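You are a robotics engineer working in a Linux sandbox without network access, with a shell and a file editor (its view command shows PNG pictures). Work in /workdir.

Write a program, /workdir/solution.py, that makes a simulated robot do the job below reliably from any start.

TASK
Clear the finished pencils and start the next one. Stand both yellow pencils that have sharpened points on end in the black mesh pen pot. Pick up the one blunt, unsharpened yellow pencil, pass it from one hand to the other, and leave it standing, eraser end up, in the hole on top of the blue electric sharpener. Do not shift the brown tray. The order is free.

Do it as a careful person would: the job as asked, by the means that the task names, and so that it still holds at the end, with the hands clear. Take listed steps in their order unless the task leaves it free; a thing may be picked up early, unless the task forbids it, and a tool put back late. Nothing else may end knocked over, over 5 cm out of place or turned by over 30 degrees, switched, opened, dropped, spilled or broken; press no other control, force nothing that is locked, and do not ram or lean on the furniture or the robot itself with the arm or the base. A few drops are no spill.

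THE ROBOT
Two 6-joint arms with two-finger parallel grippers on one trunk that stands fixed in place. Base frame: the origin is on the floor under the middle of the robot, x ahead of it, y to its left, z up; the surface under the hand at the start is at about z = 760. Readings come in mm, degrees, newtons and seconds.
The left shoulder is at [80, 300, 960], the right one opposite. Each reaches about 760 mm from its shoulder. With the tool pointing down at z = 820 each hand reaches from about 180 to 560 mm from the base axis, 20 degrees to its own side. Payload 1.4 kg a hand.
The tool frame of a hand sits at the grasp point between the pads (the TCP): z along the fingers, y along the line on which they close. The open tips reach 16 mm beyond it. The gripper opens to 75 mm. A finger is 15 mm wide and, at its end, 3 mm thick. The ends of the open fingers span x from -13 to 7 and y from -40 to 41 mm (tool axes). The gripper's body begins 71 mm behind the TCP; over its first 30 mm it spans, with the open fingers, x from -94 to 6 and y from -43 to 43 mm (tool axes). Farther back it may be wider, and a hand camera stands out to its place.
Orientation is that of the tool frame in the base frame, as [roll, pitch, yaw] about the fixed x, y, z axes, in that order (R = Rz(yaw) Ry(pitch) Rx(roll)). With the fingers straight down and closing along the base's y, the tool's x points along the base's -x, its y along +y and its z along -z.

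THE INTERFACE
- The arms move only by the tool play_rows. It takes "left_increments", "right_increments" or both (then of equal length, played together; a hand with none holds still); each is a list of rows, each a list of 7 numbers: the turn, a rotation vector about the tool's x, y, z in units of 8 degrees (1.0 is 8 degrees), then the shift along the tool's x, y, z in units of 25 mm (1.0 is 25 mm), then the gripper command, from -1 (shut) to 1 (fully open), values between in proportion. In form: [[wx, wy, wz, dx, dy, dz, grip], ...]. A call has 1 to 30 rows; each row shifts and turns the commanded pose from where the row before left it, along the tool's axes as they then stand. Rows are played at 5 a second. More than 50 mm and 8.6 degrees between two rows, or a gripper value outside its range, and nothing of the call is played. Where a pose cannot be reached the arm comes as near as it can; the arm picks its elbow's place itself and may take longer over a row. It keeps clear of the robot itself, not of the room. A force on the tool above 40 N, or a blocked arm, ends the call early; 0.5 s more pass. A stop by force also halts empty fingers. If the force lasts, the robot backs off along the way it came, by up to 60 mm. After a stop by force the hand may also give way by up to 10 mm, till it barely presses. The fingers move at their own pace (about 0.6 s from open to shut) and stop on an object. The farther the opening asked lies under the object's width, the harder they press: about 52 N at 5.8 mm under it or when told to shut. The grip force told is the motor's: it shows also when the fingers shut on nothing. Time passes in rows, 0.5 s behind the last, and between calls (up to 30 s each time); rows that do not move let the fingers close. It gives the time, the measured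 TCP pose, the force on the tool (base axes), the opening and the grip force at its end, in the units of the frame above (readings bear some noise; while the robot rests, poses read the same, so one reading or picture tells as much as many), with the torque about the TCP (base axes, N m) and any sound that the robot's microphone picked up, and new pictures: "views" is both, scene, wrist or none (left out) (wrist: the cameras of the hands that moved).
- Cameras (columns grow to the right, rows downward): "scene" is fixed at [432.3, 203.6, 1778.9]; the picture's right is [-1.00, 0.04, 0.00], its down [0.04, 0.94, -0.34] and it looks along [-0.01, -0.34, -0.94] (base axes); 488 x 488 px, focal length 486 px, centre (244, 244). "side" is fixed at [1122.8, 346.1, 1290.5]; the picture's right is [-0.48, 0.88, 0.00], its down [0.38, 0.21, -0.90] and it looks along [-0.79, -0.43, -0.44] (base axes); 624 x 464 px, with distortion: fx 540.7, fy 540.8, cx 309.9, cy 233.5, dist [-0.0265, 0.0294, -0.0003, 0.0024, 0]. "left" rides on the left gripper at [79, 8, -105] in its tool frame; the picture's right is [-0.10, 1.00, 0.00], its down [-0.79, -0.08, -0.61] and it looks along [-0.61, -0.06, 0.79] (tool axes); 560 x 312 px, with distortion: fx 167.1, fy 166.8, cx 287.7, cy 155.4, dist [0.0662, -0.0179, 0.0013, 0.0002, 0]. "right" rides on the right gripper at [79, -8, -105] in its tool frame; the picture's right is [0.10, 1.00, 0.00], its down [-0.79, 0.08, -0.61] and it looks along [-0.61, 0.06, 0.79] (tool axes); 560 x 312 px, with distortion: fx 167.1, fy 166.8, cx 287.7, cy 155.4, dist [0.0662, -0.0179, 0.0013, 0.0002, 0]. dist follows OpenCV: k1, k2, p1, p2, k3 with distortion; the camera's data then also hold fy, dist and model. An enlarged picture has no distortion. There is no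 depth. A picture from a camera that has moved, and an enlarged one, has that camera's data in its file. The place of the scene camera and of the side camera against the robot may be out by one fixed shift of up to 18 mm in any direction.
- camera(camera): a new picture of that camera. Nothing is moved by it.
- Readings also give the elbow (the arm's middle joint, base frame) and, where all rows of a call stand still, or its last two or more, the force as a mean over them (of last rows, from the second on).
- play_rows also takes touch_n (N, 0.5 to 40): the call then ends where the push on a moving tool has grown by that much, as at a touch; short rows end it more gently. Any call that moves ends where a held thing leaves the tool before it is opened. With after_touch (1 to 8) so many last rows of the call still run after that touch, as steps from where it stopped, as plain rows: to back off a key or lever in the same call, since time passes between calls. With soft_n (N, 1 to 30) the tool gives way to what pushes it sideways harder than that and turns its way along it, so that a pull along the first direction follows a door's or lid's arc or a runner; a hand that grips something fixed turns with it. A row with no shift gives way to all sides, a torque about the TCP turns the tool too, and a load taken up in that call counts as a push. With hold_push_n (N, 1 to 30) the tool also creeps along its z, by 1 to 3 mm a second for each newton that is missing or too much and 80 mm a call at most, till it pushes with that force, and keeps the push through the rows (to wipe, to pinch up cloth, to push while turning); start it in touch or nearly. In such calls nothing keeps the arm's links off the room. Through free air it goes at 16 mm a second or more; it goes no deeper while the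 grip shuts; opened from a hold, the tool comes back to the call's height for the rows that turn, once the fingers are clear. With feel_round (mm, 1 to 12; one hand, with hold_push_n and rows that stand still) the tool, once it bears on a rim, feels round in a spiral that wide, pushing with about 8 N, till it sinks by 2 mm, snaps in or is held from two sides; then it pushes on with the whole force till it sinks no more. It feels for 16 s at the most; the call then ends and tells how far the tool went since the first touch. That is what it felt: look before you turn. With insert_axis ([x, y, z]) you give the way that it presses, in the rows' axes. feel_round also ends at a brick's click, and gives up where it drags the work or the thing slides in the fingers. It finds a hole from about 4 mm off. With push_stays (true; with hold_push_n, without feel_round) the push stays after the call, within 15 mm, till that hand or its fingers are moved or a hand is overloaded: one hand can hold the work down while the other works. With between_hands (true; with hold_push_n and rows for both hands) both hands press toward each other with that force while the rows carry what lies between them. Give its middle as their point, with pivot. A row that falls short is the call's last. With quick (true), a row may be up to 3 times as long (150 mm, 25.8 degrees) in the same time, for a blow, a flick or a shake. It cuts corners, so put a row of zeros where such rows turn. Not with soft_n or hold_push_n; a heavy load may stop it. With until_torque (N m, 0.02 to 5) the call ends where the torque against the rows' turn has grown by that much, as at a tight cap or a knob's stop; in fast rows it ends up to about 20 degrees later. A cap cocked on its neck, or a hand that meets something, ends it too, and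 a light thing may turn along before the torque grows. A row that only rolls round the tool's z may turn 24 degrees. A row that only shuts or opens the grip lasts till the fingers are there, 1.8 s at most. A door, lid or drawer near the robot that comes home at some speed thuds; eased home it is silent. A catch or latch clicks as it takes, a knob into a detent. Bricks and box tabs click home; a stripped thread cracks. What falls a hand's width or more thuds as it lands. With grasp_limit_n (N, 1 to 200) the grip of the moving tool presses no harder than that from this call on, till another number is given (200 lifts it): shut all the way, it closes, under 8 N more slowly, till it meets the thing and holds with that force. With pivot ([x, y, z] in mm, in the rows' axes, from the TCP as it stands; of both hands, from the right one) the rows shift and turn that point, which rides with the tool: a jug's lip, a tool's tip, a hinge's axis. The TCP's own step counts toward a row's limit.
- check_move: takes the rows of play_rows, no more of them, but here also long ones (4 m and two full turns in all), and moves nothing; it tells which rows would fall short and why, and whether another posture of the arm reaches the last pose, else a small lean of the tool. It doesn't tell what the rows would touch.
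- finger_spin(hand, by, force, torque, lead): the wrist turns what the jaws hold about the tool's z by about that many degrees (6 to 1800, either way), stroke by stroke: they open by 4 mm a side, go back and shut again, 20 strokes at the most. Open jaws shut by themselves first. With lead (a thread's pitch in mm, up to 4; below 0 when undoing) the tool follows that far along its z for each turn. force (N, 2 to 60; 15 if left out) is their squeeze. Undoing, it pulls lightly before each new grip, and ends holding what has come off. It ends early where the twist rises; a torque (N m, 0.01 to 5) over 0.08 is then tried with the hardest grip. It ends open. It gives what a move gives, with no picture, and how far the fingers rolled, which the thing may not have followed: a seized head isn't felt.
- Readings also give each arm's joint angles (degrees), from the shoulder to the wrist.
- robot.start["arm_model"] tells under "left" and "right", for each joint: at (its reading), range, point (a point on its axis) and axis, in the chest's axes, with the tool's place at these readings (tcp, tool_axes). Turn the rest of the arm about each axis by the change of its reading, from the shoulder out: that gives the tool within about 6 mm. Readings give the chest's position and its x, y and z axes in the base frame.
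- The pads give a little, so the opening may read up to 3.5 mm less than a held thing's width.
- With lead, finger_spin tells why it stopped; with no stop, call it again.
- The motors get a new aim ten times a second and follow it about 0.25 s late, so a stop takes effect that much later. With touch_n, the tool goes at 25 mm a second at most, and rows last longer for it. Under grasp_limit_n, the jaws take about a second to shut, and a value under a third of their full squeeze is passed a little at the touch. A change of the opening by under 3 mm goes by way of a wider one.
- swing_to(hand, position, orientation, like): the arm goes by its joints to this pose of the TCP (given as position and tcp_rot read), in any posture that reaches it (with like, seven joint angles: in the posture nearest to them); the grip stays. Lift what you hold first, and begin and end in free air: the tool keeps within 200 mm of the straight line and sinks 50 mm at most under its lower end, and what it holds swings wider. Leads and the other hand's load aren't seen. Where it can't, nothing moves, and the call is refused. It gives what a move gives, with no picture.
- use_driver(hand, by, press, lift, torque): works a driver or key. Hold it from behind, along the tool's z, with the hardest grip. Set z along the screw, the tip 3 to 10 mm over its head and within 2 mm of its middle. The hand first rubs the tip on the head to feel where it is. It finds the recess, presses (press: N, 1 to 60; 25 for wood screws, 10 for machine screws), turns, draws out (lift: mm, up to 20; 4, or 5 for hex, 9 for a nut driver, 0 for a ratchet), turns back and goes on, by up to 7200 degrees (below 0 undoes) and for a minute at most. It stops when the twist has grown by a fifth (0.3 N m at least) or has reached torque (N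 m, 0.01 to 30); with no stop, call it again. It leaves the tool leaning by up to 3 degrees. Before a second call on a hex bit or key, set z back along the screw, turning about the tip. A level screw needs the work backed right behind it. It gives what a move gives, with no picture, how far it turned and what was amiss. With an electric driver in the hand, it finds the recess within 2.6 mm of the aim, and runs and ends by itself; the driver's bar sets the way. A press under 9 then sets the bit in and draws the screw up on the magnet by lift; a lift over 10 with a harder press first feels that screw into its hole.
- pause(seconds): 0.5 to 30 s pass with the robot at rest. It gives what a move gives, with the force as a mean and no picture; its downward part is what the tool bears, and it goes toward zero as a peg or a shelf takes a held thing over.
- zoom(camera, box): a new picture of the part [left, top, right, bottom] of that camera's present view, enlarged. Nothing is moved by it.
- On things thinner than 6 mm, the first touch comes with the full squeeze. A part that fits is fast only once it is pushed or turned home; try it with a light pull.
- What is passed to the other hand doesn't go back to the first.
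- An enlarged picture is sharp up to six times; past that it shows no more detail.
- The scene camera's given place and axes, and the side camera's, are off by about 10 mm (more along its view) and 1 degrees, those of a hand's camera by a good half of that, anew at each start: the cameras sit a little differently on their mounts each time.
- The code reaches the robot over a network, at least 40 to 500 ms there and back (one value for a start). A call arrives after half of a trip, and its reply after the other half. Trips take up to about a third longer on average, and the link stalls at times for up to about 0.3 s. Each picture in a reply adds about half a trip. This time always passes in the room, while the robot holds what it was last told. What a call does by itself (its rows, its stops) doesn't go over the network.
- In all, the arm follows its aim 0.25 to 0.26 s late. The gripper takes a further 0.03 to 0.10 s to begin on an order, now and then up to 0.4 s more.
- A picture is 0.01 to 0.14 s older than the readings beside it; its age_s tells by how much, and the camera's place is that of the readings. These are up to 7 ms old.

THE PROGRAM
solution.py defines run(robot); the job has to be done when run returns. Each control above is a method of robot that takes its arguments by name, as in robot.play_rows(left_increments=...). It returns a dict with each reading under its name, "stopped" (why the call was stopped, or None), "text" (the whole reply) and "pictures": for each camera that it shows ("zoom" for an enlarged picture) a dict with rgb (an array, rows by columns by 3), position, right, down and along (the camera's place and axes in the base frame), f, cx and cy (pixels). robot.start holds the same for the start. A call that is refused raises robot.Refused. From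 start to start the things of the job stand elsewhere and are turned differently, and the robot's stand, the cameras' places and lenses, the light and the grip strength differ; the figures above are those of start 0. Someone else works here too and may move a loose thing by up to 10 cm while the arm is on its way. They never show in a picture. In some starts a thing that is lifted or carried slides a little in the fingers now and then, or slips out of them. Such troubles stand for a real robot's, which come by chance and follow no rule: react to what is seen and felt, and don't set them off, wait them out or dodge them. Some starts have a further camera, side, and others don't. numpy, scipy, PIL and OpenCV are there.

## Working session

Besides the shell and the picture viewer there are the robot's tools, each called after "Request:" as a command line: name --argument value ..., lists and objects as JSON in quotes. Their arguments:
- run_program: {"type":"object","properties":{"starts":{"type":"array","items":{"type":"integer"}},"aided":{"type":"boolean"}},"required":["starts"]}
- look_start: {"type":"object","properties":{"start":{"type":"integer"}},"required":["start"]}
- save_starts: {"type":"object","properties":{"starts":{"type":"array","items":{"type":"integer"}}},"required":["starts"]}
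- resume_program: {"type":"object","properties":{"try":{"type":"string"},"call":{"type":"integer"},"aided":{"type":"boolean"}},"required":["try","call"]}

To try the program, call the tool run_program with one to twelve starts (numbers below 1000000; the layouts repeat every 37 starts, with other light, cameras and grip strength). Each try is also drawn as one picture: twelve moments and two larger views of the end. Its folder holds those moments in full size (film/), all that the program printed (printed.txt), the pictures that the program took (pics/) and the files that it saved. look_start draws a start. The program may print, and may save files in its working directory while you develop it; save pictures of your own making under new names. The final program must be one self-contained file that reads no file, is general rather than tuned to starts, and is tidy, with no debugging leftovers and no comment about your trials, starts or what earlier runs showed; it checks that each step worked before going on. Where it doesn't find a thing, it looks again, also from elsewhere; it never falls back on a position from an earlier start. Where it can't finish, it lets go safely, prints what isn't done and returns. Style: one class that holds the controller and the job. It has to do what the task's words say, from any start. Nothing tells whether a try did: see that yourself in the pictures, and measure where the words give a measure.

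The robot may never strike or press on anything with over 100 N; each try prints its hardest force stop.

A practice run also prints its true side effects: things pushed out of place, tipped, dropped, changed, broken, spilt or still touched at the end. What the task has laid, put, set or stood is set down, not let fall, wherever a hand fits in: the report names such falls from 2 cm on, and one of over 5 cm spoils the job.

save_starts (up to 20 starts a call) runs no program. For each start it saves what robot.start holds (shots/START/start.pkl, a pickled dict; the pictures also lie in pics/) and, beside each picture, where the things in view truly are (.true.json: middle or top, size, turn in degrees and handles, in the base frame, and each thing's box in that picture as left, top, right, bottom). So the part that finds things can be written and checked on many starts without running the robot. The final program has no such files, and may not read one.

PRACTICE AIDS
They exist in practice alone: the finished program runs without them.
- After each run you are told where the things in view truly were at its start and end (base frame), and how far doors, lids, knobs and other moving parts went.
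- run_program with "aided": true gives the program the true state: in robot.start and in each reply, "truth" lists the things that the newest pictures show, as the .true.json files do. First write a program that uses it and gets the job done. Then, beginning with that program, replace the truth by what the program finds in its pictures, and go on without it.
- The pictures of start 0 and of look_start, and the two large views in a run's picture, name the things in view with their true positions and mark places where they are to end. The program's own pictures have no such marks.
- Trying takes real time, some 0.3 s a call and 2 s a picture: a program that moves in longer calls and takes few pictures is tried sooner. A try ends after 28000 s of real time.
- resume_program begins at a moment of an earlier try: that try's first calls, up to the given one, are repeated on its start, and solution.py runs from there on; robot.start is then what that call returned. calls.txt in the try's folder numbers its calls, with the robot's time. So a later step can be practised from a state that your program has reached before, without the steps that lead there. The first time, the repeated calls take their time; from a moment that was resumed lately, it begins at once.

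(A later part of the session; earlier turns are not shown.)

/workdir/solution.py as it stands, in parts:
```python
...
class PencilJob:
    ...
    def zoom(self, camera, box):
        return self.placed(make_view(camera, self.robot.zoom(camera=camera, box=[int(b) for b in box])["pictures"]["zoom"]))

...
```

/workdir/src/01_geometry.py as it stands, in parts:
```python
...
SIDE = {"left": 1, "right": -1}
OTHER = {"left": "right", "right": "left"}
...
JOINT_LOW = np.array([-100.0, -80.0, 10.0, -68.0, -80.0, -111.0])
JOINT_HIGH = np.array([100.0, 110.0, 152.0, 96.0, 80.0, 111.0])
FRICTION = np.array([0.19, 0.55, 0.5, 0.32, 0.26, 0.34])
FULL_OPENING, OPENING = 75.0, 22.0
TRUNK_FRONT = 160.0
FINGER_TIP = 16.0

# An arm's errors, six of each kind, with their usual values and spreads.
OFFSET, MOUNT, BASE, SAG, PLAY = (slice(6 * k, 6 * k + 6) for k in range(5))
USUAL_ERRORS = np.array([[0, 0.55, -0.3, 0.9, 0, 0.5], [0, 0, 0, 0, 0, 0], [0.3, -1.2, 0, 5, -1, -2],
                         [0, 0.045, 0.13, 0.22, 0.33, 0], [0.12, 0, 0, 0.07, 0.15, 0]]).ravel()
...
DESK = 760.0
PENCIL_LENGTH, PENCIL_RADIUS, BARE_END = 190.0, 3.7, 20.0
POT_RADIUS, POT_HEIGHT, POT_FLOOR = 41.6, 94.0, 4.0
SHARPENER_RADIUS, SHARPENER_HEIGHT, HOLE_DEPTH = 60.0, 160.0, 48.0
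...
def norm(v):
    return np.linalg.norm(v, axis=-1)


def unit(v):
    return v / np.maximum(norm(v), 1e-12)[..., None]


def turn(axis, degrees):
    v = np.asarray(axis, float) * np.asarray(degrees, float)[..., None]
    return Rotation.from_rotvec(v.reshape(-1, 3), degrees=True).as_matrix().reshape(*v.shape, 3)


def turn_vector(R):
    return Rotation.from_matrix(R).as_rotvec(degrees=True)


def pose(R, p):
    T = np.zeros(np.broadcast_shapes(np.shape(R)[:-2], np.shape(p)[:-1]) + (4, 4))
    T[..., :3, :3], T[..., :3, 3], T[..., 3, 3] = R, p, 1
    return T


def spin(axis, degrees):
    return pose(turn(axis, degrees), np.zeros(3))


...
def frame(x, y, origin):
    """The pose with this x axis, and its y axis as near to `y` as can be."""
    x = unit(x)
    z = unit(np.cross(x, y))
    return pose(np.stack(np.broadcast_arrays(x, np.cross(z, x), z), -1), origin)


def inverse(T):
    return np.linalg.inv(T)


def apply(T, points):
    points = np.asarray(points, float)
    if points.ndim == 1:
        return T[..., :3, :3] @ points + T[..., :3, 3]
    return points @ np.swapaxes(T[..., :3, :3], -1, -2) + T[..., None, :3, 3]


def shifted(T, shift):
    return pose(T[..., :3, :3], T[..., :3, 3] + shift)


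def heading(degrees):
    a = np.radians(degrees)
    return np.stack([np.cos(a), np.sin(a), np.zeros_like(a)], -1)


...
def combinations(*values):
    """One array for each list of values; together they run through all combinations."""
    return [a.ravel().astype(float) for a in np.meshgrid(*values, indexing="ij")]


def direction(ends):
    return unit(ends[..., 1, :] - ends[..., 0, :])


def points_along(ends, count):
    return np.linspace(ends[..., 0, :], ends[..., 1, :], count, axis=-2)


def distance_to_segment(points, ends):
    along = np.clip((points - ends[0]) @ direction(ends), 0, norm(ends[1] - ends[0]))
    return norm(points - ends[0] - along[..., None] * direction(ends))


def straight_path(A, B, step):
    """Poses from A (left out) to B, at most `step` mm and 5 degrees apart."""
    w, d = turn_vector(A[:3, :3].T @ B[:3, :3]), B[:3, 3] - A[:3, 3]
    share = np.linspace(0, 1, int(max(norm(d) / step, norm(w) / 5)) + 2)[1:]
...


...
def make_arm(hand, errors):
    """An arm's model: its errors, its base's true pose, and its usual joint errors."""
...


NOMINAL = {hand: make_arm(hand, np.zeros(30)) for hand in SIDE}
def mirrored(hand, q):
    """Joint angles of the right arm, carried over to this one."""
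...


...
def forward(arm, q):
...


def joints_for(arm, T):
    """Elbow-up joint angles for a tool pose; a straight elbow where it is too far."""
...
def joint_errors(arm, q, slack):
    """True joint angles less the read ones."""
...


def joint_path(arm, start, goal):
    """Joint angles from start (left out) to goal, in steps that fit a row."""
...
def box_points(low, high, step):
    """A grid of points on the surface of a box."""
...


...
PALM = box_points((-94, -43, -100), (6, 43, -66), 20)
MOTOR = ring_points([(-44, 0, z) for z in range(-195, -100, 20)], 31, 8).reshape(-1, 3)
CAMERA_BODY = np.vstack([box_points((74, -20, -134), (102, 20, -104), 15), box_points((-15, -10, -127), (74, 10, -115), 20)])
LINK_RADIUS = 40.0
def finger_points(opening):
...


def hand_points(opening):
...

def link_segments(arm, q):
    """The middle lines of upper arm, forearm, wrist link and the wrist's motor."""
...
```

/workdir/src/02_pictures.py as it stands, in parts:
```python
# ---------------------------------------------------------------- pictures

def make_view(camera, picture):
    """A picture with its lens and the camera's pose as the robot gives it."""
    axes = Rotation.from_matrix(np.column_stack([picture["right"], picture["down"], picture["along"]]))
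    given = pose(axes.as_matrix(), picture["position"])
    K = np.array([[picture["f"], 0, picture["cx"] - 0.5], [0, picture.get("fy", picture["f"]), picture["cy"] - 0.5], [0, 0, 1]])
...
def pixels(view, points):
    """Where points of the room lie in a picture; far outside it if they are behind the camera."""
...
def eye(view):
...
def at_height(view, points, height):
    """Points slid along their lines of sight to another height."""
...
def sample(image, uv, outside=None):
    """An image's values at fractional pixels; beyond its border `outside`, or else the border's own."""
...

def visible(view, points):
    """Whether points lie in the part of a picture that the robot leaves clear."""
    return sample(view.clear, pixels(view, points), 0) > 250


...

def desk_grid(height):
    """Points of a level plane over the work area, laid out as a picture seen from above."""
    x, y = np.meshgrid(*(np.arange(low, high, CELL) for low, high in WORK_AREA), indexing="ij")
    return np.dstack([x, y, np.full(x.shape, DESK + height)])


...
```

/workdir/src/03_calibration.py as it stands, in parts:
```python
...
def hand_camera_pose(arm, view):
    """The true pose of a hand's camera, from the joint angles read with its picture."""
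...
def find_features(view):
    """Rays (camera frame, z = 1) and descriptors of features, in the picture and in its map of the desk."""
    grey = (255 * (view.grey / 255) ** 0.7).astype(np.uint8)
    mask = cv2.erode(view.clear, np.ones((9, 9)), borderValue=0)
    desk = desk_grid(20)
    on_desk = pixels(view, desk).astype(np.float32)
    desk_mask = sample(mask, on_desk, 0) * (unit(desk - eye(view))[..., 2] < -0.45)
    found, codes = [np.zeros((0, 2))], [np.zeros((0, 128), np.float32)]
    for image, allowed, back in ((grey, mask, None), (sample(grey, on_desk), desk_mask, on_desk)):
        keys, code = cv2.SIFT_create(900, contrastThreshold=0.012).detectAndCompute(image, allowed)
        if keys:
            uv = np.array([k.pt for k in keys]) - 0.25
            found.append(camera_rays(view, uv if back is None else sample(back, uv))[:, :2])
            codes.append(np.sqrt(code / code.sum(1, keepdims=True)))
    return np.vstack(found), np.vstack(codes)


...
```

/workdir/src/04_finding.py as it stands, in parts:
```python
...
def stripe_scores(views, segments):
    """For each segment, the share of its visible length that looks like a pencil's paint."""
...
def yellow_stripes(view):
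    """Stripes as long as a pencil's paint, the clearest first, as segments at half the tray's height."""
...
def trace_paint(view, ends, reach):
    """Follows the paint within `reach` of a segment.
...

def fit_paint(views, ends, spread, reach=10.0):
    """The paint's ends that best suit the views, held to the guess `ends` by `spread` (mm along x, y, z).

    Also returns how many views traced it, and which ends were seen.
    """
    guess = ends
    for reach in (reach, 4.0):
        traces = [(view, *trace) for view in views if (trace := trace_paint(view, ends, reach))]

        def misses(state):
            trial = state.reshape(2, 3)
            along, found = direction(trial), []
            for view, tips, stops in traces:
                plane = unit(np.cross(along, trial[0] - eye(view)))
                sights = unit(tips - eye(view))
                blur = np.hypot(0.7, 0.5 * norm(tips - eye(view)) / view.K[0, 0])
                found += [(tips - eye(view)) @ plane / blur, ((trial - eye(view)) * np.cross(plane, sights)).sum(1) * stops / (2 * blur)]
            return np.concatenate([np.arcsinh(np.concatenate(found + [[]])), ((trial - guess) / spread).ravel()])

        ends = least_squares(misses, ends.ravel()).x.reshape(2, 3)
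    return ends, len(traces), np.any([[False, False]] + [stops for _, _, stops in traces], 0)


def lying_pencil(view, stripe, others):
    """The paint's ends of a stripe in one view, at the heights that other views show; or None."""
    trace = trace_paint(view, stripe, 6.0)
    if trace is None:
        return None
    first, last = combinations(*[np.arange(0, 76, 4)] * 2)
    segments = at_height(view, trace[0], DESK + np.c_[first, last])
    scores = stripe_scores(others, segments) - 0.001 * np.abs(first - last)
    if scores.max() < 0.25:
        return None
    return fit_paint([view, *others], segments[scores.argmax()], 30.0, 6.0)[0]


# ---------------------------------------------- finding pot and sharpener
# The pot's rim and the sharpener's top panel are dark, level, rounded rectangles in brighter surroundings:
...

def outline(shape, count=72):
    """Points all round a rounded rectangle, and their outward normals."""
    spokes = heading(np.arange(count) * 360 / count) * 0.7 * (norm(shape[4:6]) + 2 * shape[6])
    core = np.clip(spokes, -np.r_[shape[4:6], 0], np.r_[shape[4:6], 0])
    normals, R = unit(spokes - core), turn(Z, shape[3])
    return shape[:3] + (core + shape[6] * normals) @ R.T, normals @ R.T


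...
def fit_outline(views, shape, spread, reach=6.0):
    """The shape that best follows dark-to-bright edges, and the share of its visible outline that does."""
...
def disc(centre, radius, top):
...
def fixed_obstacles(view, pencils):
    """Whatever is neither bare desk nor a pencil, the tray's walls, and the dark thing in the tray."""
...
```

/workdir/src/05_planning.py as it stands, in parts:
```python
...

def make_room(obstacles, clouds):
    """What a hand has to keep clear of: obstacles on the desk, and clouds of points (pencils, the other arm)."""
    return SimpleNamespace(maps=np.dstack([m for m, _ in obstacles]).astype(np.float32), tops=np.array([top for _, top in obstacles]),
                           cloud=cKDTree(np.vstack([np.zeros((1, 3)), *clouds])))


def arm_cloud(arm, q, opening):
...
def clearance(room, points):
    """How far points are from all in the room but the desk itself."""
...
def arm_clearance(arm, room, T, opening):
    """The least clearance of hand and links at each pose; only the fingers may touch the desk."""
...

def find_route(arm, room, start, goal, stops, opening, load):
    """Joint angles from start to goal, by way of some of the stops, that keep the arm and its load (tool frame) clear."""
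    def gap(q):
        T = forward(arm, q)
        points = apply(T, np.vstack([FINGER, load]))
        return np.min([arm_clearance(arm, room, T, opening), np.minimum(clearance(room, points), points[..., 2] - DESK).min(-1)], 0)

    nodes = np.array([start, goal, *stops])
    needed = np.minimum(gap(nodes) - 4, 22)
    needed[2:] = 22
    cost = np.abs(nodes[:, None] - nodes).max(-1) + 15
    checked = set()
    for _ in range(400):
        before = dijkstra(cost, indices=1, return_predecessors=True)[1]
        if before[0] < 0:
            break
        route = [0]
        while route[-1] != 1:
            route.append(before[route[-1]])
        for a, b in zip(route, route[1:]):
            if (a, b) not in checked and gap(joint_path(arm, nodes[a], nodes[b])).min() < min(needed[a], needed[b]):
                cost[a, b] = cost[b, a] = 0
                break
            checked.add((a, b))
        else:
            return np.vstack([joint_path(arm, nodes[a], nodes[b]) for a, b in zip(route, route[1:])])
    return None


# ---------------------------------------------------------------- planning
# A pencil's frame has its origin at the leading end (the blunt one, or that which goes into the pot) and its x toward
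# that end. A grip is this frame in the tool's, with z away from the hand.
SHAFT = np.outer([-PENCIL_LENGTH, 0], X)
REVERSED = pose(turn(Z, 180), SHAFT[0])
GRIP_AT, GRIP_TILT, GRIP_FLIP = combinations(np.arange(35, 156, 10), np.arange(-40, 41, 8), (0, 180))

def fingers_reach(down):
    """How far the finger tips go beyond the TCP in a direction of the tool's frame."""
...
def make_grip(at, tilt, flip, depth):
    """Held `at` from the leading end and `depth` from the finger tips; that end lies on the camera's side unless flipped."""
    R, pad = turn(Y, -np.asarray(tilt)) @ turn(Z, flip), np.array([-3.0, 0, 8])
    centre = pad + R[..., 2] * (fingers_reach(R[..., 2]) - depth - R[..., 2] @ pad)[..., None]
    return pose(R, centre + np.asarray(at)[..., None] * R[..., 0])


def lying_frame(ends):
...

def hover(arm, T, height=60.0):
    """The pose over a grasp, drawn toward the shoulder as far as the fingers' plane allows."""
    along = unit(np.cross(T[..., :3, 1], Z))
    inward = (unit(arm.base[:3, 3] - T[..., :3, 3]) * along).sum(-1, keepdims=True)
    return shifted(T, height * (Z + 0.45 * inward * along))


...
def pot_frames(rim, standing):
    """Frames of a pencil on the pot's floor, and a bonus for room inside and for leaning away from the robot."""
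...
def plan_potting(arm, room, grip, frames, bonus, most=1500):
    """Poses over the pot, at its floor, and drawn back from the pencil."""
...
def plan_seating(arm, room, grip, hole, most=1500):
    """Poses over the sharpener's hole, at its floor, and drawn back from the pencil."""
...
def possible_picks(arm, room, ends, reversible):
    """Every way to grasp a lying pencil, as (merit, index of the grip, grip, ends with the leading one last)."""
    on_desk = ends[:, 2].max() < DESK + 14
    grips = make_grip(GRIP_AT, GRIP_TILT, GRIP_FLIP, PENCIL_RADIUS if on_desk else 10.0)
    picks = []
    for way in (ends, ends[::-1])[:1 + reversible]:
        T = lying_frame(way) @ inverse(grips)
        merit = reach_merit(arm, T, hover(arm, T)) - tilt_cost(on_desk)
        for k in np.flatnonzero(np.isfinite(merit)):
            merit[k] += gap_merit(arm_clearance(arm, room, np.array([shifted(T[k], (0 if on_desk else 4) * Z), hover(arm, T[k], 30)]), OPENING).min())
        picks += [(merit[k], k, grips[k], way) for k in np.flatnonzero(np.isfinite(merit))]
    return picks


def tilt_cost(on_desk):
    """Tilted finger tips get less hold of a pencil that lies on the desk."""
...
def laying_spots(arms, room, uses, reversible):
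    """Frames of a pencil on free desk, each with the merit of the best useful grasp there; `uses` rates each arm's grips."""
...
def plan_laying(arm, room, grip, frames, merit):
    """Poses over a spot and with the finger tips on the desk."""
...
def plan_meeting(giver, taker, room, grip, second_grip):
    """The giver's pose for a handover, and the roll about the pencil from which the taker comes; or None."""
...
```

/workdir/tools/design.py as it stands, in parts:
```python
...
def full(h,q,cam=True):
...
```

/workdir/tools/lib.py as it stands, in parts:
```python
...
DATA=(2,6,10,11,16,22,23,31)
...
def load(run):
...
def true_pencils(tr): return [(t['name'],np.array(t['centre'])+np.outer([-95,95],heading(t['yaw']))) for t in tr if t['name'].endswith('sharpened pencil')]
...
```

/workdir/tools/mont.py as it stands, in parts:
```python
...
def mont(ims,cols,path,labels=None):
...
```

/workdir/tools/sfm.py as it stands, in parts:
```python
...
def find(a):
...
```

```bash
cd /workdir; cat src/06_control.py; cat dev/rec.py; cat tools/lib.py; cat tools/t8.py
```

```text
# ----------------------------------------------------------------- the job

class Trouble(Exception):
    """A step did not come out as planned."""


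class PencilJob:
    def __init__(self, robot):
        self.robot = robot
        self.now = robot.start
        self.errors = {hand: ERROR_GUESS.copy() for hand in SIDE}
        self.slack = {hand: 0.0 for hand in SIDE}
        self.aim = {hand: self.read_pose(hand) for hand in SIDE}
        self.opening = {hand: FULL_OPENING for hand in SIDE}
        self.fixed_cameras = {name: None for name in robot.start["pictures"] if name not in SIDE}

    # ------------------------------------------------------------ readings

    def read_pose(self, hand):
        R = Rotation.from_euler("xyz", self.now[hand + "_tcp_rot"], degrees=True).as_matrix()
        return pose(R, self.now[hand + "_position"])

    def read_joints(self, hand):
        return joints_for(hand, self.read_pose(hand))

    def correction(self, hand):
        return arm_correction(hand, self.read_joints(hand), self.errors[hand], self.slack[hand])

    def tool(self, hand):
        """Where the hand truly is."""
        return self.correction(hand) @ self.read_pose(hand)

    def take_readings(self, reply):
        before = {hand: self.read_joints(hand)[0] for hand in SIDE}
        self.now = reply
        for hand in SIDE:
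            moved = self.read_joints(hand)[0] - before[hand]
            self.slack[hand] = np.clip(self.slack[hand] - moved / BACKLASH, -1, 1)

    def placed(self, view):
        """The view with its camera's true pose."""
        camera = view.camera
        if camera in SIDE:
            view.q, view.play, view.tool = self.read_joints(camera), self.slack[camera], self.tool(camera)
            view.opening = self.now[camera + "_grip_width"]
            view.T = self.correction(camera) @ view.given @ small_pose(self.errors[camera][6:12])
        elif self.fixed_cameras[camera] is not None:
            view.T = self.fixed_cameras[camera]
        return view

    def picture(self, camera):
        return self.placed(make_view(camera, self.robot.camera(camera=camera)["pictures"][camera]))

    def zoom(self, camera, box):
        return self.placed(make_view(camera, self.robot.zoom(camera=camera, box=[int(b) for b in box])["pictures"]["zoom"]))

    # -------------------------------------------------------------- motion

    def play(self, hand, path, rest=2, **options):
        """Run the hand along true joint angles, leading each joint by its friction."""
        before = self.read_joints(hand)
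        lead = joints_for(hand, self.aim[hand]) - before
        slack, aims = self.slack[hand], []
        last = joints_for(hand, self.tool(hand))[0]
        for true in path:
            if abs(true[0] - last) > 0.04:
                slack, last = -np.sign(true[0] - last), true[0]
            q = true - joint_errors(self.errors[hand], gravity_torques(*arm_chain(hand, true)[1:]), slack)
            way = np.sign(q - before) * (np.abs(q - before) > 0.04)
            ahead = np.clip(lead * way, FRICTION, 2 * FRICTION) if len(path) == 1 else FRICTION
            lead = np.where(way == 0, lead + before - q, way * ahead)
            aims.append(forward(hand, q + lead))
            before = q
        aims = aims or [self.aim[hand]]
        return self.send(hand, aims + aims[-1:] * rest, **options)

    def send(self, hand, aims, **options):
        """Play commanded poses; returns why the call was stopped, or None."""
        for first in range(0, len(aims), 30):
            rows = []
            for T in aims[first:first + 30]:
                step = inverse(self.aim[hand]) @ T
                rows.append([*turn_vector(step[:3, :3]) / 8, *step[:3, 3] / 25, 2 * self.opening[hand] / FULL_OPENING - 1])
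                self.aim[hand] = T
            self.take_readings(self.robot.play_rows(**{hand + "_increments": np.array(rows).tolist()}, **options))
            if self.now["stopped"]:
                self.aim[hand] = self.read_pose(hand)
                return self.now["stopped"]
        return None

    def line(self, hand, goal, step=25.0, **options):
        return self.play(hand, [joints_for(hand, T) for T in straight_path(self.tool(hand), goal, step)], **options)

    def set_opening(self, hand, width, rest=3, **options):
        self.opening[hand] = width
        return self.play(hand, [], rest, **options)


import pickle
np.set_printoptions(suppress=True,linewidth=170,precision=1)
SURVEY=[(-11, -29, 121, 51, -8, -100), (23, -12, 122, 24, 28, -93), (56, 20, 85, 80, 50, -89), (25, 43, 40, 87, 36, -95), (27, 36, 55, 54, -5, -97), (16, 45, 29, 87, -12, -84), (37, 42, 26, 82, 8, -54), (65, -2, 107, 81, 48, -11), (14, 35, 45, 79, 12, 89), (39, 42, 38, 74, 6, 78), (-1, -3, 111, 31, -10, 98), (22, -33, 116, 54, -21, 97), (-18, 19, 85, 83, -46, 71), (-24, 41, 46, 87, -53, 92), (9, 51, 32, 76, -53, 89), (3, 36, 60, 87, -54, 62)]
PARK=(-40,-5,75,70,0,0)
def mirrored(hand,q): return np.array(q,float)*([-1,1,1,1,-1,-1] if hand=='left' else 1)
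class Exp(PencilJob):
    log=[]
    def goq(s,h,q): return s.play(h,joint_path(h,joints_for(h,s.tool(h)),q))
    def go(s,h,T): return s.goq(h,joints_for(h,T))
    def park(s,h): s.goq(h,mirrored(h,PARK))
    def survey(s,extra=None):
        for h in SIDE:
            s.line(h,shifted(s.tool(h),90*Z)); s.opening[h]=20; s.park(h)
        views=[s.picture('scene')]
        for h in SIDE:
            for k,a in enumerate(SURVEY):
                s.goq(h,mirrored(h,a)); views.append(s.picture(h))
            s.park(h)
        s.errors,P,ag=calibrate(views); print(ag.astype(int).tolist())
        for v,T in zip(views,P):
            v.T=T; s.keep('survey',v)
            if v.camera not in SIDE: s.fixed_cameras[v.camera]=T
        return views
    def keep(s,tag,v): s.log.append((tag,dict(vars(v)),{h:s.tool(h) for h in SIDE},s.now.get('truth')))
    def save(s): pickle.dump((s.log,s.errors,s.robot.start.get('truth')),open('log.pkl','wb'))
    def err(s,h,T,tag=''):
        A=s.tool(h); print(tag,'err',A[:3,3]-T[:3,3],turn_vector(A[:3,:3]@T[:3,:3].T),'lead',(joints_for(h,s.aim[h])-s.read_joints(h)).round(2).tolist(),'F',s.now[h+'_force'],s.now['stopped'])
    def zoom_on(s,v,pts,margin):
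        uv=pixels(v,pts); H,W=v.rgb.shape[:2]
        if not inside(v,uv).all(): return None
        c=(uv.min(0)+uv.max(0))/2; half=(np.ptp(uv,axis=0).max()/2+margin)
        box=np.clip(np.r_[c-half,c+half],0,[W,H,W,H])
        return s.zoom(v.camera,box)
import sys,pickle,glob,time,os
for f in sorted(glob.glob('/workdir/src/0[1-5]*.py')): exec(compile(open(f).read(),f,'exec'))
sys.path.insert(0,'/workdir/tools')
from mont import mont
np.set_printoptions(suppress=True,linewidth=170,precision=1)
DATA=(2,6,10,11,16,22,23,31)
def revive(d):
    v=SimpleNamespace(**d); v.grey=v.rgb.mean(2,dtype=np.float32); v.yellow=v.rgb@np.float32([-0.5,1.5,-1.3]); return v
def load(run):
    d=run if os.path.isdir(str(run)) else glob.glob(f'/workdir/runs/{run}*')[0]
    log,arms,truth=pickle.load(open(d+'/log2.pkl','rb'))[:3]
    return [(t,revive(v)) for t,v in log],arms,truth
def true_pencils(tr): return [(t['name'],np.array(t['centre'])+np.outer([-95,95],heading(t['yaw']))) for t in tr if t['name'].endswith('sharpened pencil')]
def poly(im,uv,col=(0,255,0)):
    cv2.polylines(im,[(np.clip(np.asarray(uv),-3e3,3e3)*8).astype(np.int32)],False,col,1,cv2.LINE_AA,3)
def outlined(v):
    im=v.rgb.copy(); im[cv2.morphologyEx(v.clear,cv2.MORPH_GRADIENT,np.ones((2,2)))>0]=(0,255,255); return im
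exec(open('/workdir/tools/lib.py').read())
import json
log,arms,tr=load('runs/006_start2'); sc=log[0][1]
pen=[p+[-1,4,0] for n,p in true_pencils(tr)]
ob0=fixed_obstacles(sc,pen)
d=ob0[0][0]; mask=(d<0)&(norm(desk_grid(0)[...,:2]-[727,-19])>65); ob0[0]=region(mask,CLUTTER_HEIGHT)
def layout(s):
    seen={}
    for f in glob.glob(f'/workdir/shots/{s}/pics/*.true.json'):
        for t in json.load(open(f))['things']: seen[(t['name'],tuple(t.get('centre',t.get('top',[0]))))]=t
    T=list(seen.values()); g=lambda n:[t for t in T if t['name']==n and 'top' in t]
    hole=np.array(g('electric sharpener hole')[0]['top'])+48*Z; pot=np.array((g('pen pot') or [dict(top=[700,-30,764])])[0]['top'])+90*Z
    sh=((hole[:2]-[423,191])/2).astype(int)
    ob=[(ndimage.shift(m,sh+[0,-2],order=0,mode='nearest'),t) for m,t in ob0]+[disc(pot,POT_RADIUS,pot[2]),disc(hole,SHARPENER_RADIUS,hole[2])]
    P=sorted(true_pencils(T),key=lambda a:(a[0],a[1][0,2]))
    return ob,pot,hole,[p for n,p in P]
def desc(k): return f'at{GRIP_AT[k]:.0f} t{GRIP_TILT[k]:.0f} f{GRIP_FLIP[k]/180:.0f}'
def choose(room,ends,uses,rev):
    picks=[(m,h,k,G,w) for h in SIDE for m,k,G,w in possible_picks(arms[h],room,ends,rev)]
    direct=[(m+uses[h][k],h,k) for m,h,k,G,w in picks if h in uses]
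    b=max(direct,default=(-np.inf,),key=lambda a:a[0]); out=f'direct {b[0]:.0f} '+(f'{b[1][0]} {desc(b[2])}' if b[0]>-99 else '')
    if b[0]<4:
        fr,me=laying_spots(arms,room,uses,rev); best=(-np.inf,'none')
        for m,h,k,G,w in sorted(picks,key=lambda p:-p[0]+0.03*abs(GRIP_AT[p[2]]-95))[:12]:
            r,v=plan_laying(arms[h],room,G,fr,me)
            if v+m>best[0]: best=(v+m,f'{h[0]} {desc(k)} pick {m:.0f} lay {v:.0f} spot {me.max():.0f} {r[1][:2,3].round()}')
        out+=' | reloc '+best[1]
    return out
if __name__=='__main__':
  for s in [int(a) for a in sys.argv[1:]]:
    t0=time.time(); ob,pot,hole,(A,B,C)=layout(s); room=make_room(ob,[])
    fr,bo=pot_frames(pot,[]); G=make_grip(GRIP_AT,GRIP_TILT,GRIP_FLIP,6.)
    uses={h:np.array([plan_potting(arms[h],room,g,fr,bo,200)[1] if a>110 else -np.inf for g,a in zip(G,GRIP_AT)]) for h in SIDE}
    t1=time.time()
    print(s,'pot',pot[:2],{h[0]:(int(np.isfinite(u).sum()),round(u.max())if u.max()>-99 else 0) for h,u in uses.items()},round(t1-t0))
    for n,e,o in (('A',A,[B,C]),('B',B,[C])): print('   ',n,choose(make_room(ob,[points_along(p,25) for p in o]),e,uses,True))
    print('    C',choose(room,C,{'right':np.where(GRIP_AT>140,10.,-np.inf)},False),round(time.time()-t1),flush=True)
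```

View /workdir/start0/pics/000_scene.png

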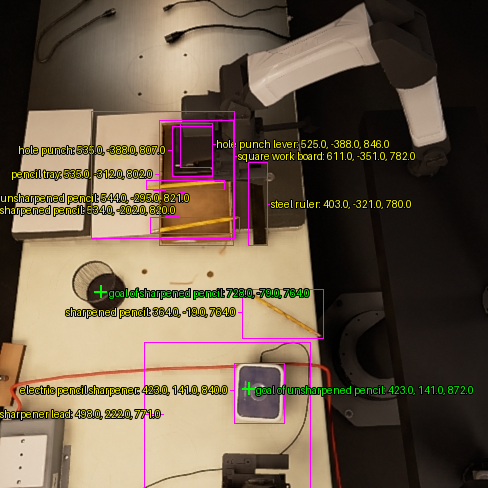

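View /workdir/start0/pics/000_side.png

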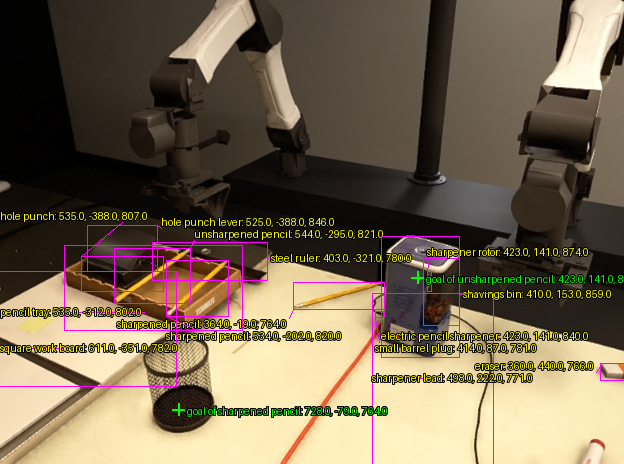

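```bash
cd /workdir; cat tools/t2.py tools/t7.py tools/recal.py tools/m.py tools/mont.py; cat shots/0/pics/000_scene.true.json | python3 -c "
import json,sys
d=json.load(sys.stdin)
for t in d['things']: print({k:v for k,v in t.items() if k!='box'})"; ls runs/006_start2 | head; ls -la runs/006_start2/*.pkl; git status 2>&1 | head -3
```

```text
exec(open('/workdir/tools/lib.py').read())
for s in DATA:
    log,E,tr=load(f'runs/006_start{s}'); V=[v for t,v in log if t=='survey']; Zs=[v for t,v in log if t.startswith('zoom') and 'sharpened' in t and v.camera=='scene']
    t0=time.time(); st=yellow_stripes(V[0]); print('==',s,len(st),round(time.time()-t0,1))
    for e in st:
        k=np.argmin([norm(e.mean(0)-p.mean(0)) for n,p in true_pencils(tr)]); n,p=true_pencils(tr)[k]
        out=[]
        for others in (V[17:],V[1:17]):
            r=lying_pencil(Zs[k],e,others)
            if r is None: out.append(None); continue
            if direction(r)@direction(p)<0: r=r[::-1]
            pp=p+np.outer([20,0 if n[0]=='u' else -20],direction(p))
            out.append(f'L {norm(r[1]-r[0]):.1f} {(r-pp).ravel()} sc {stripe_scores(others,r[None])[0]:.2f}')
        print(n[:5],*out)
exec(open('/workdir/tools/lib.py').read())
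ims=[]
for s in DATA:
    log,E,tr=load(f'runs/006_start{s}'); V=[v for t,v in log if t=='survey']; sc=V[0]
    T={t['name']:t for t in tr}
    t0=time.time(); g=pot_guess(sc); t1=time.time(); zp=[v for t,v in log if t=='zoom pen pot']
    p,sh=fit_outline(zp+V[1:],g,np.array([10,10,10,1e-3,1e-3,1e-3,5]))
    print(s,'pot',round(t1-t0,1),g[:2]-T['pen pot']['top'][:2],p[:2]-T['pen pot']['top'][:2],p[[2,6]],round(sh,2),round(fit_outline(zp[:1],g,np.array([10,10,1,1e-3,1e-3,1e-3,.5]))[1],2),end=' | ')
    g=sharpener_guess(sc); zs=[v for t,v in log if t.startswith('zoom electric')]
    q,sh=fit_outline(zs+V[1:],g,np.array([10,10,10,10,5,5,5]),4.)
    print('shp',g[:2]-T['electric sharpener hole']['top'][:2],g[3],q[:2]-T['electric sharpener hole']['top'][:2],q[2:],round(sh,2))
    pen=[lying_pencil(sc,e,V[17:]) for e in yellow_stripes(sc)]; pen=[e+np.outer([-22,22],direction(e)) for e in pen]
    ob=fixed_obstacles(sc,pen)
    im=sample(sc.rgb,pixels(sc,desk_grid(TRAY_HEIGHT))).copy()
    for (d,top),c in zip(ob,((0,255,255),(0,255,0),(255,0,255))): im[(d<0)&(d>-2.1)]=c
    for sh_ in (p,q): im[grid_cells(at_height(sc,outline(sh_)[0],DESK+TRAY_HEIGHT))]=(255,0,0)
    ims.append(im[20:340,30:450])
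mont(ims,4,'view/a.png',DATA)
import sys,pickle,glob,time
for f in sorted(glob.glob('/workdir/src/0[1-3]*.py')): exec(compile(open(f).read(),f,'exec'))
for s in [int(a) for a in sys.argv[1:]]:
    log,E,tr=pickle.load(open(f'runs/006_start{s}/log.pkl','rb'))
    arms={h:make_arm(h,USUAL_ERRORS) for h in SIDE}; out=[]
    for t,d,_,_ in log:
        v=SimpleNamespace(**d); v.grey=v.rgb.mean(2,dtype=np.float32); v.slack=getattr(v,'play',0); out.append((t,v))
    def place(v,T=None):
        post={h:(arms[h],mirrored(h,(-40,-5,75,70,0,0)),20) for h in SIDE}
        if v.camera in SIDE: a=arms[v.camera]; v.T=hand_camera_pose(a,v); post[v.camera]=(a,v.q+joint_errors(a,v.q,v.slack),v.opening)
        else: v.T=v.given if T is None else T
        v.clear=clear_part(v,post.values())
    V=[v for t,v in out if t=='survey']
    for v in V: place(v)
    t0=time.time(); arms,P,ag=calibrate(V)
    for t,v in out: place(v,P[0])
    sl=np.array([np.r_[turn_vector(T[:3,:3]@v.T[:3,:3].T),T[:3,3]-v.T[:3,3]] for v,T in zip(V[1:],P[1:])])
    print(s,round(time.time()-t0),ag.min(),np.median(ag),ag[0],sl.std(0).round(2))
    for t,v in out: del v.grey
    pickle.dump(([(t,vars(v)) for t,v in out],arms,tr),open(f'runs/006_start{s}/log2.pkl','wb'))
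import sys,glob,cv2,os
sys.path.insert(0,'tools')
from mont import mont
# m.py run cols out ids...
d=sys.argv[1]; d=d if os.path.isdir(d) else glob.glob(f'runs/{int(d):03d}_*')[0]
fs=[]
for i in sys.argv[4:]:
    if '-' in i:
        a,b=i.split('-')
        for k in range(int(a),int(b)+1): fs+=sorted(glob.glob(f'{d}/pics/{k:03d}_*.png'))
    else: fs+=sorted(glob.glob(f'{d}/pics/{int(i):03d}_*.png'))
mont([cv2.imread(f)[:,:,::-1] for f in fs],int(sys.argv[2]),sys.argv[3],[os.path.basename(f) for f in fs])
import sys,pickle,numpy as np,cv2
def mont(ims,cols,path,labels=None):
    h=max(i.shape[0] for i in ims); w=max(i.shape[1] for i in ims)
    rows=(len(ims)+cols-1)//cols
    M=np.zeros((rows*h,cols*w,3),np.uint8)
    for k,i in enumerate(ims):
        i=np.ascontiguousarray(i).copy()
        if labels: cv2.putText(i,str(labels[k]),(4,16),0,0.55,(0,255,0),1)
        M[k//cols*h:k//cols*h+i.shape[0],k%cols*w:k%cols*w+i.shape[1]]=i
    cv2.imwrite(path,M[:,:,::-1])
if __name__=='__main__':
    cam=sys.argv[1]; S=[int(x) for x in sys.argv[4:]]
    mont([pickle.load(open(f'shots/{s}/start.pkl','rb'))['pictures'][cam]['rgb'] for s in S],int(sys.argv[2]),sys.argv[3],S)
{'name': 'sharpened pencil', 'centre': [364.0, -19.0, 764.0], 'size': [190.0, 8.0, 7.0], 'yaw': 146.0, 'tilt': 0, 'foot_top_z': [760.0, 767.0]}
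{'name': 'pen pot', 'top': [728.0, -79.0, 764.0], 'size': [55.0, 55.0], 'yaw': 29.0}
{'name': 'sharpened pencil', 'centre': [534.0, -202.0, 820.0], 'size': [190.0, 8.0, 7.0], 'yaw': -173.0, 'tilt': 0, 'foot_top_z': [816.0, 823.0]}
{'name': 'unsharpened pencil', 'centre': [544.0, -295.0, 821.0], 'size': [190.0, 8.0, 7.0], 'yaw': 2.0, 'tilt': 1, 'foot_top_z': [816.0, 827.0]}
{'name': 'electric sharpener hole', 'top': [423.0, 141.0, 872.0], 'size': [9.0, 9.0], 'yaw': -96.0}
{'name': 'steel ruler', 'centre': [403.0, -321.0, 780.0], 'size': [314.0, 29.0, 1.0], 'yaw': -90.0, 'tilt': 0, 'foot_top_z': [779.0, 780.0]}
{'name': 'shavings bin', 'centre': [410.0, 153.0, 859.0], 'size': [62.0, 72.0, 95.0], 'yaw': -96.0, 'tilt': 0, 'foot_top_z': [812.0, 907.0], 'handles': [[379.0, 157.0, 816.0]]}
{'name': 'hole punch lever', 'centre': [525.0, -388.0, 846.0], 'handles': [[498.0, -388.0, 860.0]], 'moves': 'turns', 'axis': [0.0, -1.0, 0.0], 'pivot': [564.0, -388.0, 822.0], 'now': -0.0, 'shut_open': [0.0, 16.0]}
{'name': 'sharpener rotor', 'centre': [423.0, 141.0, 874.0], 'moves': 'turns', 'axis': [0.0, 0.0, 1.0], 'pivot': [423.0, 141.0, 880.0], 'now': -0.0, 'shut_open': [0.0, 360.0]}
{'name': 'pencil tray', 'centre': [535.0, -312.0, 802.0], 'size': [279.0, 150.0, 35.0], 'yaw': -90.0, 'tilt': 0, 'foot_top_z': [785.0, 820.0]}
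{'name': 'sharpener lead', 'centre': [498.0, 222.0, 771.0], 'corners': [[801.0, 335.0, 839.0], [801.0, 335.0, 839.0], [323.0, 144.0, 762.0], [338.0, 42.0, 762.0]], 'top_z': 840.0}
{'name': 'electric pencil sharpener', 'centre': [423.0, 141.0, 840.0], 'size': [90.0, 78.0, 160.0], 'yaw': -96.0, 'tilt': 0, 'foot_top_z': [760.0, 920.0]}
{'name': 'hole punch', 'centre': [535.0, -388.0, 807.0], 'size': [115.0, 105.0, 38.0], 'yaw': -90.0, 'tilt': 0, 'foot_top_z': [788.0, 826.0]}
{'name': 'eraser', 'centre': [360.0, 440.0, 766.0], 'size': [62.0, 22.0, 12.0], 'yaw': -65.0, 'tilt': 0, 'foot_top_z': [760.0, 772.0]}
{'name': 'small barrel plug', 'centre': [414.0, 87.0, 781.0], 'size': [10.0, 9.0, 37.0], 'yaw': -6.0, 'tilt': 90, 'foot_top_z': [776.0, 786.0]}
{'name': 'square work board', 'centre': [611.0, -351.0, 782.0], 'size': [305.0, 305.0, 6.0], 'yaw': -89.0, 'tilt': 0, 'foot_top_z': [779.0, 785.0]}
calls.txt
film.png
log.pkl
log2.pkl
printed.txt
solution.py
-rw-r--r-- 1 agent agent 27944119 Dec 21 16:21 runs/006_start2/log.pkl
-rw-r--r-- 1 agent agent 37213221 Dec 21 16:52 runs/006_start2/log2.pkl
bash: line 33: git: command not found
```

```bash
cd /workdir; cat > tools/t9.py <<'EOF'
exec(open('/workdir/tools/lib.py').read())
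ims=[]
for s in DATA:
    log,E,tr=load(f'runs/006_start{s}'); V=[v for t,v in log if t=='survey']
    if s==2: print([(t,v.camera) for t,v in log if t!='survey'])
    Zs=[v for t,v in log if t.startswith('zoom') and 'unsharpened' in t]
    p=[p for n,p in true_pencils(tr) if n[0]=='u'][0]
    e,n,seen=fit_paint(Zs+V[1:],p+np.outer([20,0],direction(p)),10.)
    for v in Zs[:2]:
        a=direction(e); ac=unit(np.cross(a,e.mean(0)-eye(v)))
        g=e[0]+np.arange(-32,200,0.4)[None,:,None]*a+np.arange(-11,11,0.4)[:,None,None]*ac
        ims.append(sample(v.rgb,pixels(v,g)))
mont(ims,2,'view/a.png')
EOF
OMP_NUM_THREADS=1 python3 tools/t9.py
```

```text
[('zoom sharpened pencil', 'scene'), ('zoom pen pot', 'scene'), ('zoom sharpened pencil', 'scene'), ('zoom unsharpened pencil', 'scene'), ('zoom electric sharpener hole', 'scene'), ('base', 'right'), ('zoom sharpened pencil', 'right'), ('zoom pen pot', 'right'), ('zoom sharpened pencil', 'right'), ('zoom unsharpened pencil', 'right'), ('base', 'right'), ('zoom sharpened pencil', 'right'), ('zoom sharpened pencil', 'right'), ('base', 'right'), ('zoom sharpened pencil', 'right'), ('zoom pen pot', 'right'), ('zoom sharpened pencil', 'right'), ('zoom unsharpened pencil', 'right')]
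```

View /workdir/view/a.png

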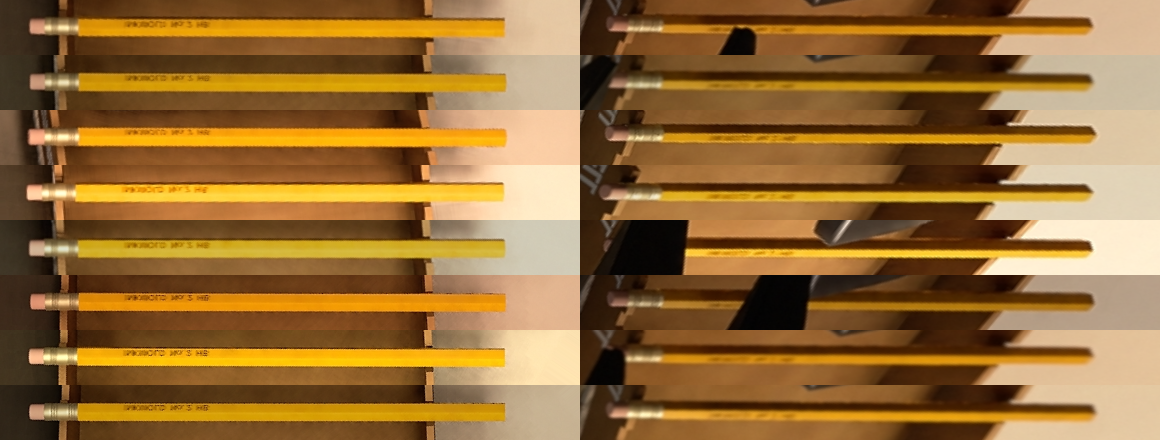

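```bash
cd /workdir; cp -r src src_old_1; python3 - <<'EOF'
import re
p='src/02_pictures.py'; s=open(p).read()
a=s.index('def visible('); b=s.index('def desk_grid')
s=s[:a]+'''def depths(view, points):
    return (points - eye(view)) @ view.T[:3, 2]


def visible(view, points):
    """Whether points lie in a picture, with no part of the robot in front of them."""
    return sample(view.free, pixels(view, points), -FAR) > np.abs(depths(view, points))


def free_depth(view, postures):
    """How far each pixel sees before it may meet an arm; a posture is an arm with its joint angles and opening."""
    corners, parts = box_points([-0.8 * LINK_RADIUS] * 3, [0.8 * LINK_RADIUS] * 3, 100), []
    for arm, q, opening in postures:
        shape = [apply(forward(arm, q), part) for part in (*finger_points(opening), PALM, MOTOR, CAMERA_BODY)]
        shape += [(ends[:, None] + corners).reshape(-1, 3) for ends in link_segments(arm, q)]
        parts += [part[depths(view, part) > 20] for part in (shape[:3] if arm.hand == view.camera else shape)]
    free = np.full(view.grey.shape, FAR, np.float32)
    for part in sorted(filter(len, parts), key=lambda part: -depths(view, part).min()):
        depth, hull = depths(view, part), cv2.convexHull(pixels(view, part).astype(np.int32))
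        cv2.fillPoly(free, [hull], depth.min() - 10)
        cv2.polylines(free, [hull], True, depth.min() - 10, int(7 * view.K[0, 0] / np.median(depth)) + 1)
    return free


'''+s[b:]
s=s.replace('''# ---------------------------------------------------------------- pictures

''','''# ---------------------------------------------------------------- pictures

FAR = 3000.0


''')
open(p,'w').write(s)
p='src/03_calibration.py'; s=open(p).read()
s=s.replace("mask = cv2.erode(view.clear, np.ones((9, 9)), borderValue=0)","mask = cv2.erode(np.uint8(view.free == FAR), np.ones((9, 9)), borderValue=0)")
open(p,'w').write(s)

p='src/04_finding.py'; s=open(p).read()
s=s.replace('''def fit_paint(views, ends, spread, reach=10.0):
    """The paint's ends that best suit the views, held to the guess `ends` by `spread` (mm along x, y, z).

    Also returns how many views traced it, and which ends were seen.
    """
    guess = ends
''','''def fit_paint(views, ends, spread, reach, stretch=30.0, axes=np.eye(3)):
    """The paint's ends that best suit the views, and whether each was seen.

    They are held to the guess `ends` by `spread` (mm along the axes), and to its length by `stretch`.
    """
    guess = ends
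''')
s=s.replace('''            along, found = direction(trial), []
''','''            along, found = direction(trial), [[(length(trial) - length(guess)) / stretch]]
''')
s=s.replace('''            return np.concatenate([np.arcsinh(np.concatenate(found + [[]])), ((trial - guess) / spread).ravel()])
''','''            return np.concatenate([np.arcsinh(np.concatenate(found)), ((trial - guess) @ axes / spread).ravel()])
''')
s=s.replace("    return ends, len(traces), np.any(","    return ends, np.any(")
a=s.index('def lying_pencil('); b=s.index('# ---------------------------------------------- finding pot')
s=s[:a]+'''def paint_of(ends, blunt):
    return ends + np.array([[BARE_END], [0 if blunt else -BARE_END]]) * direction(ends)[..., None, :]


def pencil_of(paint, blunt):
    """The ends of the pencil that has this paint."""
    last = paint[1] if blunt else paint.mean(0) + PENCIL_LENGTH / 2 * direction(paint)
    return last + np.outer([-PENCIL_LENGTH, 0], direction(paint))


def goes_on(views, paint):
    """How much the stretch beyond the paint's last end stands out from both its sides, as an eraser does."""
    points, found = paint[1] + np.outer(np.arange(4, 18), direction(paint)), [0.0]
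    for view in views:
        across = 7 * unit(np.cross(direction(paint), points - eye(view)))
        middle, left, right = (sample(view.rgb, pixels(view, points + k * across)).astype(float) for k in (0, -1, 1))
        found += list((np.minimum(norm(middle - left), norm(middle - right)) / (norm(middle) + 60))[visible(view, points)])
    return np.mean(found)


def lying_pencil(view, stripe, others):
    """The pencil that is a stripe in one view, at the heights that other views show; or None."""
    trace = trace_paint(view, stripe, 6.0)
    if trace is None:
        return None
    first, last = combinations(*[np.arange(0, 110, 4)] * 2)
    segments = at_height(view, trace[0], DESK + np.c_[first, last])
    scores = stripe_scores(others, segments) - 0.001 * np.abs(first - last)
    paint, seen = fit_paint([view, *others], segments[scores.argmax()], 30.0, 6.0)
    blunt = length(paint) > PENCIL_LENGTH - 1.5 * BARE_END
    if goes_on([view], paint) > goes_on([view], paint[::-1]):
        paint = paint[::-1]
    ends = pencil_of(paint, blunt)
    if scores.max() < 0.45 or not seen.all() or abs(length(paint) - length(paint_of(ends, blunt))) > 7:
        return None
    if ends[:, 2].max() < DESK + 12:
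        ends[:, 2] = DESK + PENCIL_RADIUS
    return SimpleNamespace(ends=ends, blunt=blunt)


def follow_pencil(views, ends, blunt, spread, reach, axes=np.eye(3)):
    """A known pencil's ends, set right by new views; None if they don't show it there."""
    paint, _ = fit_paint(views, paint_of(ends, blunt), np.array(spread), reach, 1.0, axes)
    return pencil_of(paint, blunt) if stripe_scores(views, paint[None])[0] > 0.4 else None


def held_pencil(views, tool, ends, blunt):
    """The ends of a pencil that may have slid and swung between the pads; or None."""
    slide, sink, swing = combinations(np.arange(-40, 41, 10), (-8, -4, 0, 4, 8), np.arange(-100, 101, 2))
    pad, across = apply(tool, PAD), tool[:3, 1]
    moved = ends - pad + (np.outer(slide, direction(ends)) + np.outer(sink, np.cross(direction(ends), across)))[:, None]
    moved = pad + moved @ turn(across, -swing)
    scores = stripe_scores(views, paint_of(moved, blunt)) - 0.002 * np.abs(swing) - 0.002 * np.abs(slide)
    return follow_pencil(views, moved[scores.argmax()], blunt, (15, 2.5, 15), 8.0, tool[:3, :3])


def potted_pencils(views, rim):
    """The pencils that stand on the pot's floor and lean on its rim, foot last."""
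    x, y, way = combinations(np.arange(-36, 37, 6), np.arange(-36, 37, 6), np.arange(0, 360, 4))
    inside = np.hypot(x, y) < POT_RADIUS - 3
    feet = rim + np.c_[x, y, 0 * x + POT_FLOOR - POT_HEIGHT][inside]
    rests = rim + (POT_RADIUS - 5) * heading(way[inside])
    ends = np.stack([feet + PENCIL_LENGTH * unit(rests - feet), feet], 1)
    showing = np.stack([paint_of(ends, False)[:, 0], rests], 1)
    scores, found = stripe_scores(views, showing), []
    while len(found) < 2 and scores.max() > 0.55:
        best = scores.argmax()
        found.append(ends[best])
        scores[np.median(distance_to_segment(points_along(showing, 5), ends[best]), 1) < 7] = 0
    return found


def seated_pencil(views, hole):
    """The ends of the blunt pencil if it stands on the floor of the hole, eraser up; or None."""
    ends = hole + np.outer([PENCIL_LENGTH - HOLE_DEPTH, -HOLE_DEPTH], Z)
    showing, seen = fit_paint(views, np.array([paint_of(ends, True)[0], hole]), np.array([8, 8, 30]), 8.0)
    upright = stripe_scores(views, showing[None])[0] > 0.5 and norm(showing[1, :2] - hole[:2]) < 6
    return ends if upright and seen[0] and norm(showing[0] - paint_of(ends, True)[0]) < 12 else None


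'''+s[b:]
open(p,'w').write(s)

p='src/01_geometry.py'; s=open(p).read()
s=s.replace('''def points_along(''','''def length(ends):
    return norm(ends[1] - ends[0])


def points_along(''')
s=s.replace("0, norm(ends[1] - ends[0]))\n    return norm(points","0, length(ends))\n    return norm(points")
s=s.replace("FINGER_TIP = 16.0\n","FINGER_TIP = 16.0\nPAD = np.array([-3.0, 0.0, 8.0])\n")
s=s.replace("PENCIL_LENGTH, PENCIL_RADIUS, BARE_END = 190.0, 3.7, 20.0","PENCIL_LENGTH, PENCIL_RADIUS, BARE_END = 190.0, 3.7, 21.0")
open(p,'w').write(s)

p='src/05_planning.py'; s=open(p).read()
s=s.replace('''    R, pad = turn(Y, -np.asarray(tilt)) @ turn(Z, flip), np.array([-3.0, 0, 8])
    centre = pad + R[..., 2] * (fingers_reach(R[..., 2]) - depth - R[..., 2] @ pad)[..., None]
''','''    R = turn(Y, -np.asarray(tilt)) @ turn(Z, flip)
    centre = PAD + R[..., 2] * (fingers_reach(R[..., 2]) - depth - R[..., 2] @ PAD)[..., None]
''')
s=s.replace('''def find_route(arm, room, start, goal, stops, opening, load):
    """Joint angles from start to goal, by way of some of the stops, that keep the arm and its load (tool frame) clear."""''','''def find_route(arm, room, start, goal, opening, load):
    """Joint angles from start to goal, by way of raised postures if need be, that keep arm and load (tool frame) clear."""''')
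s=s.replace('''    nodes = np.array([start, goal, *stops])
''','''    park = mirrored(arm.hand, PARK)
    stops = [park] + [stop for q in (start, goal) for stop in (*(q - RAISES), np.r_[q[0], park[1:]], np.r_[q[0], park[1:3], q[3:]])]
    nodes = np.vstack([start, goal, np.clip(stops, JOINT_LOW + 8, JOINT_HIGH - 8)])
''')
s=s.replace('''def make_room(''','''RAISES = np.array([(0, shoulder, elbow, 0, 0, 0) for shoulder, elbow in ((10, 0), (25, 0), (0, 15), (20, 20), (45, 0), (10, 45))])
LOOKOUTS = np.random.default_rng(0).uniform((-50, -35, 22, -45, -72, -103), (85, 70, 125, 88, 72, 103), (40000, 6))
LOOKOUT_HEIGHT = 140.0


def make_room(''')
s=s.replace('''# ---------------------------------------------------------------- planning
''','''def plan_views(arm, room, lens, targets, earlier):
    """Postures from which a hand's camera shows a row of targets, from a side that earlier views lack, with their merits.

    `lens` is any view of that camera.
    """
    q = mirrored(arm.hand, LOOKOUTS)
    T = forward(arm, q)
    cameras = T @ inverse(lens.tool) @ lens.T
    middle, along = targets.mean(0), unit(targets[-1] - targets[0])
    sights = middle - cameras[:, :3, 3]
    planes = np.cross(along, unit(sights))
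    merit = np.minimum(norm(planes), 0.8) * np.clip(-2 * unit(sights)[:, 2], 0.05, 1) / (1 + np.abs(norm(sights) - 200) / 500)
    for view in earlier:
        merit *= 0.05 + np.minimum(norm(np.cross(unit(planes), unit(np.cross(along, middle - eye(view))))), 0.85)
    shown = visible(lens, apply(lens.T @ inverse(cameras), targets))
    best = np.argsort(-merit * shown.mean(1) ** 3)[:400]
    best = best[(arm_clearance(arm, room, T[best], OPENING) > 30) & (apply(T[best], hand_points(OPENING))[..., 2].min(1) > DESK + LOOKOUT_HEIGHT)]
    lines = targets + np.linspace(0.15, 0.9, 12)[:, None, None, None] * (cameras[best, None, :3, 3] - targets)
    merit = merit[best] * (shown[best] & (clearance(room, lines).min(0) > 4)).mean(1) ** 3
    return list(zip(merit, q[best]))


# ---------------------------------------------------------------- planning
''')
open(p,'w').write(s)
p='src/01_geometry.py'; s=open(p).read()
s=s.replace('''# An arm's errors, six''','''# Postures of the right arm: clear of the work, and a tour high over the desk that turns every joint.
PARK = (-40, -5, 75, 70, 0, 0)
TOUR = [(-11, -29, 121, 51, -8, -100), (23, -12, 122, 24, 28, -93), (56, 20, 85, 80, 50, -89), (25, 43, 40, 87, 36, -95),
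        (27, 36, 55, 54, -5, -97), (16, 45, 29, 87, -12, -84), (37, 42, 26, 82, 8, -54), (65, -2, 107, 81, 48, -11),
        (14, 35, 45, 79, 12, 89), (39, 42, 38, 74, 6, 78), (-1, -3, 111, 31, -10, 98), (22, -33, 116, 54, -21, 97),
        (-18, 19, 85, 83, -46, 71), (-24, 41, 46, 87, -53, 92), (9, 51, 32, 76, -53, 89), (3, 36, 60, 87, -54, 62)]

# An arm's errors, six''')
open(p,'w').write(s)
EOF
cat > src/06_control.py <<'EOF'
# ----------------------------------------------------------------- the job

class PencilJob:
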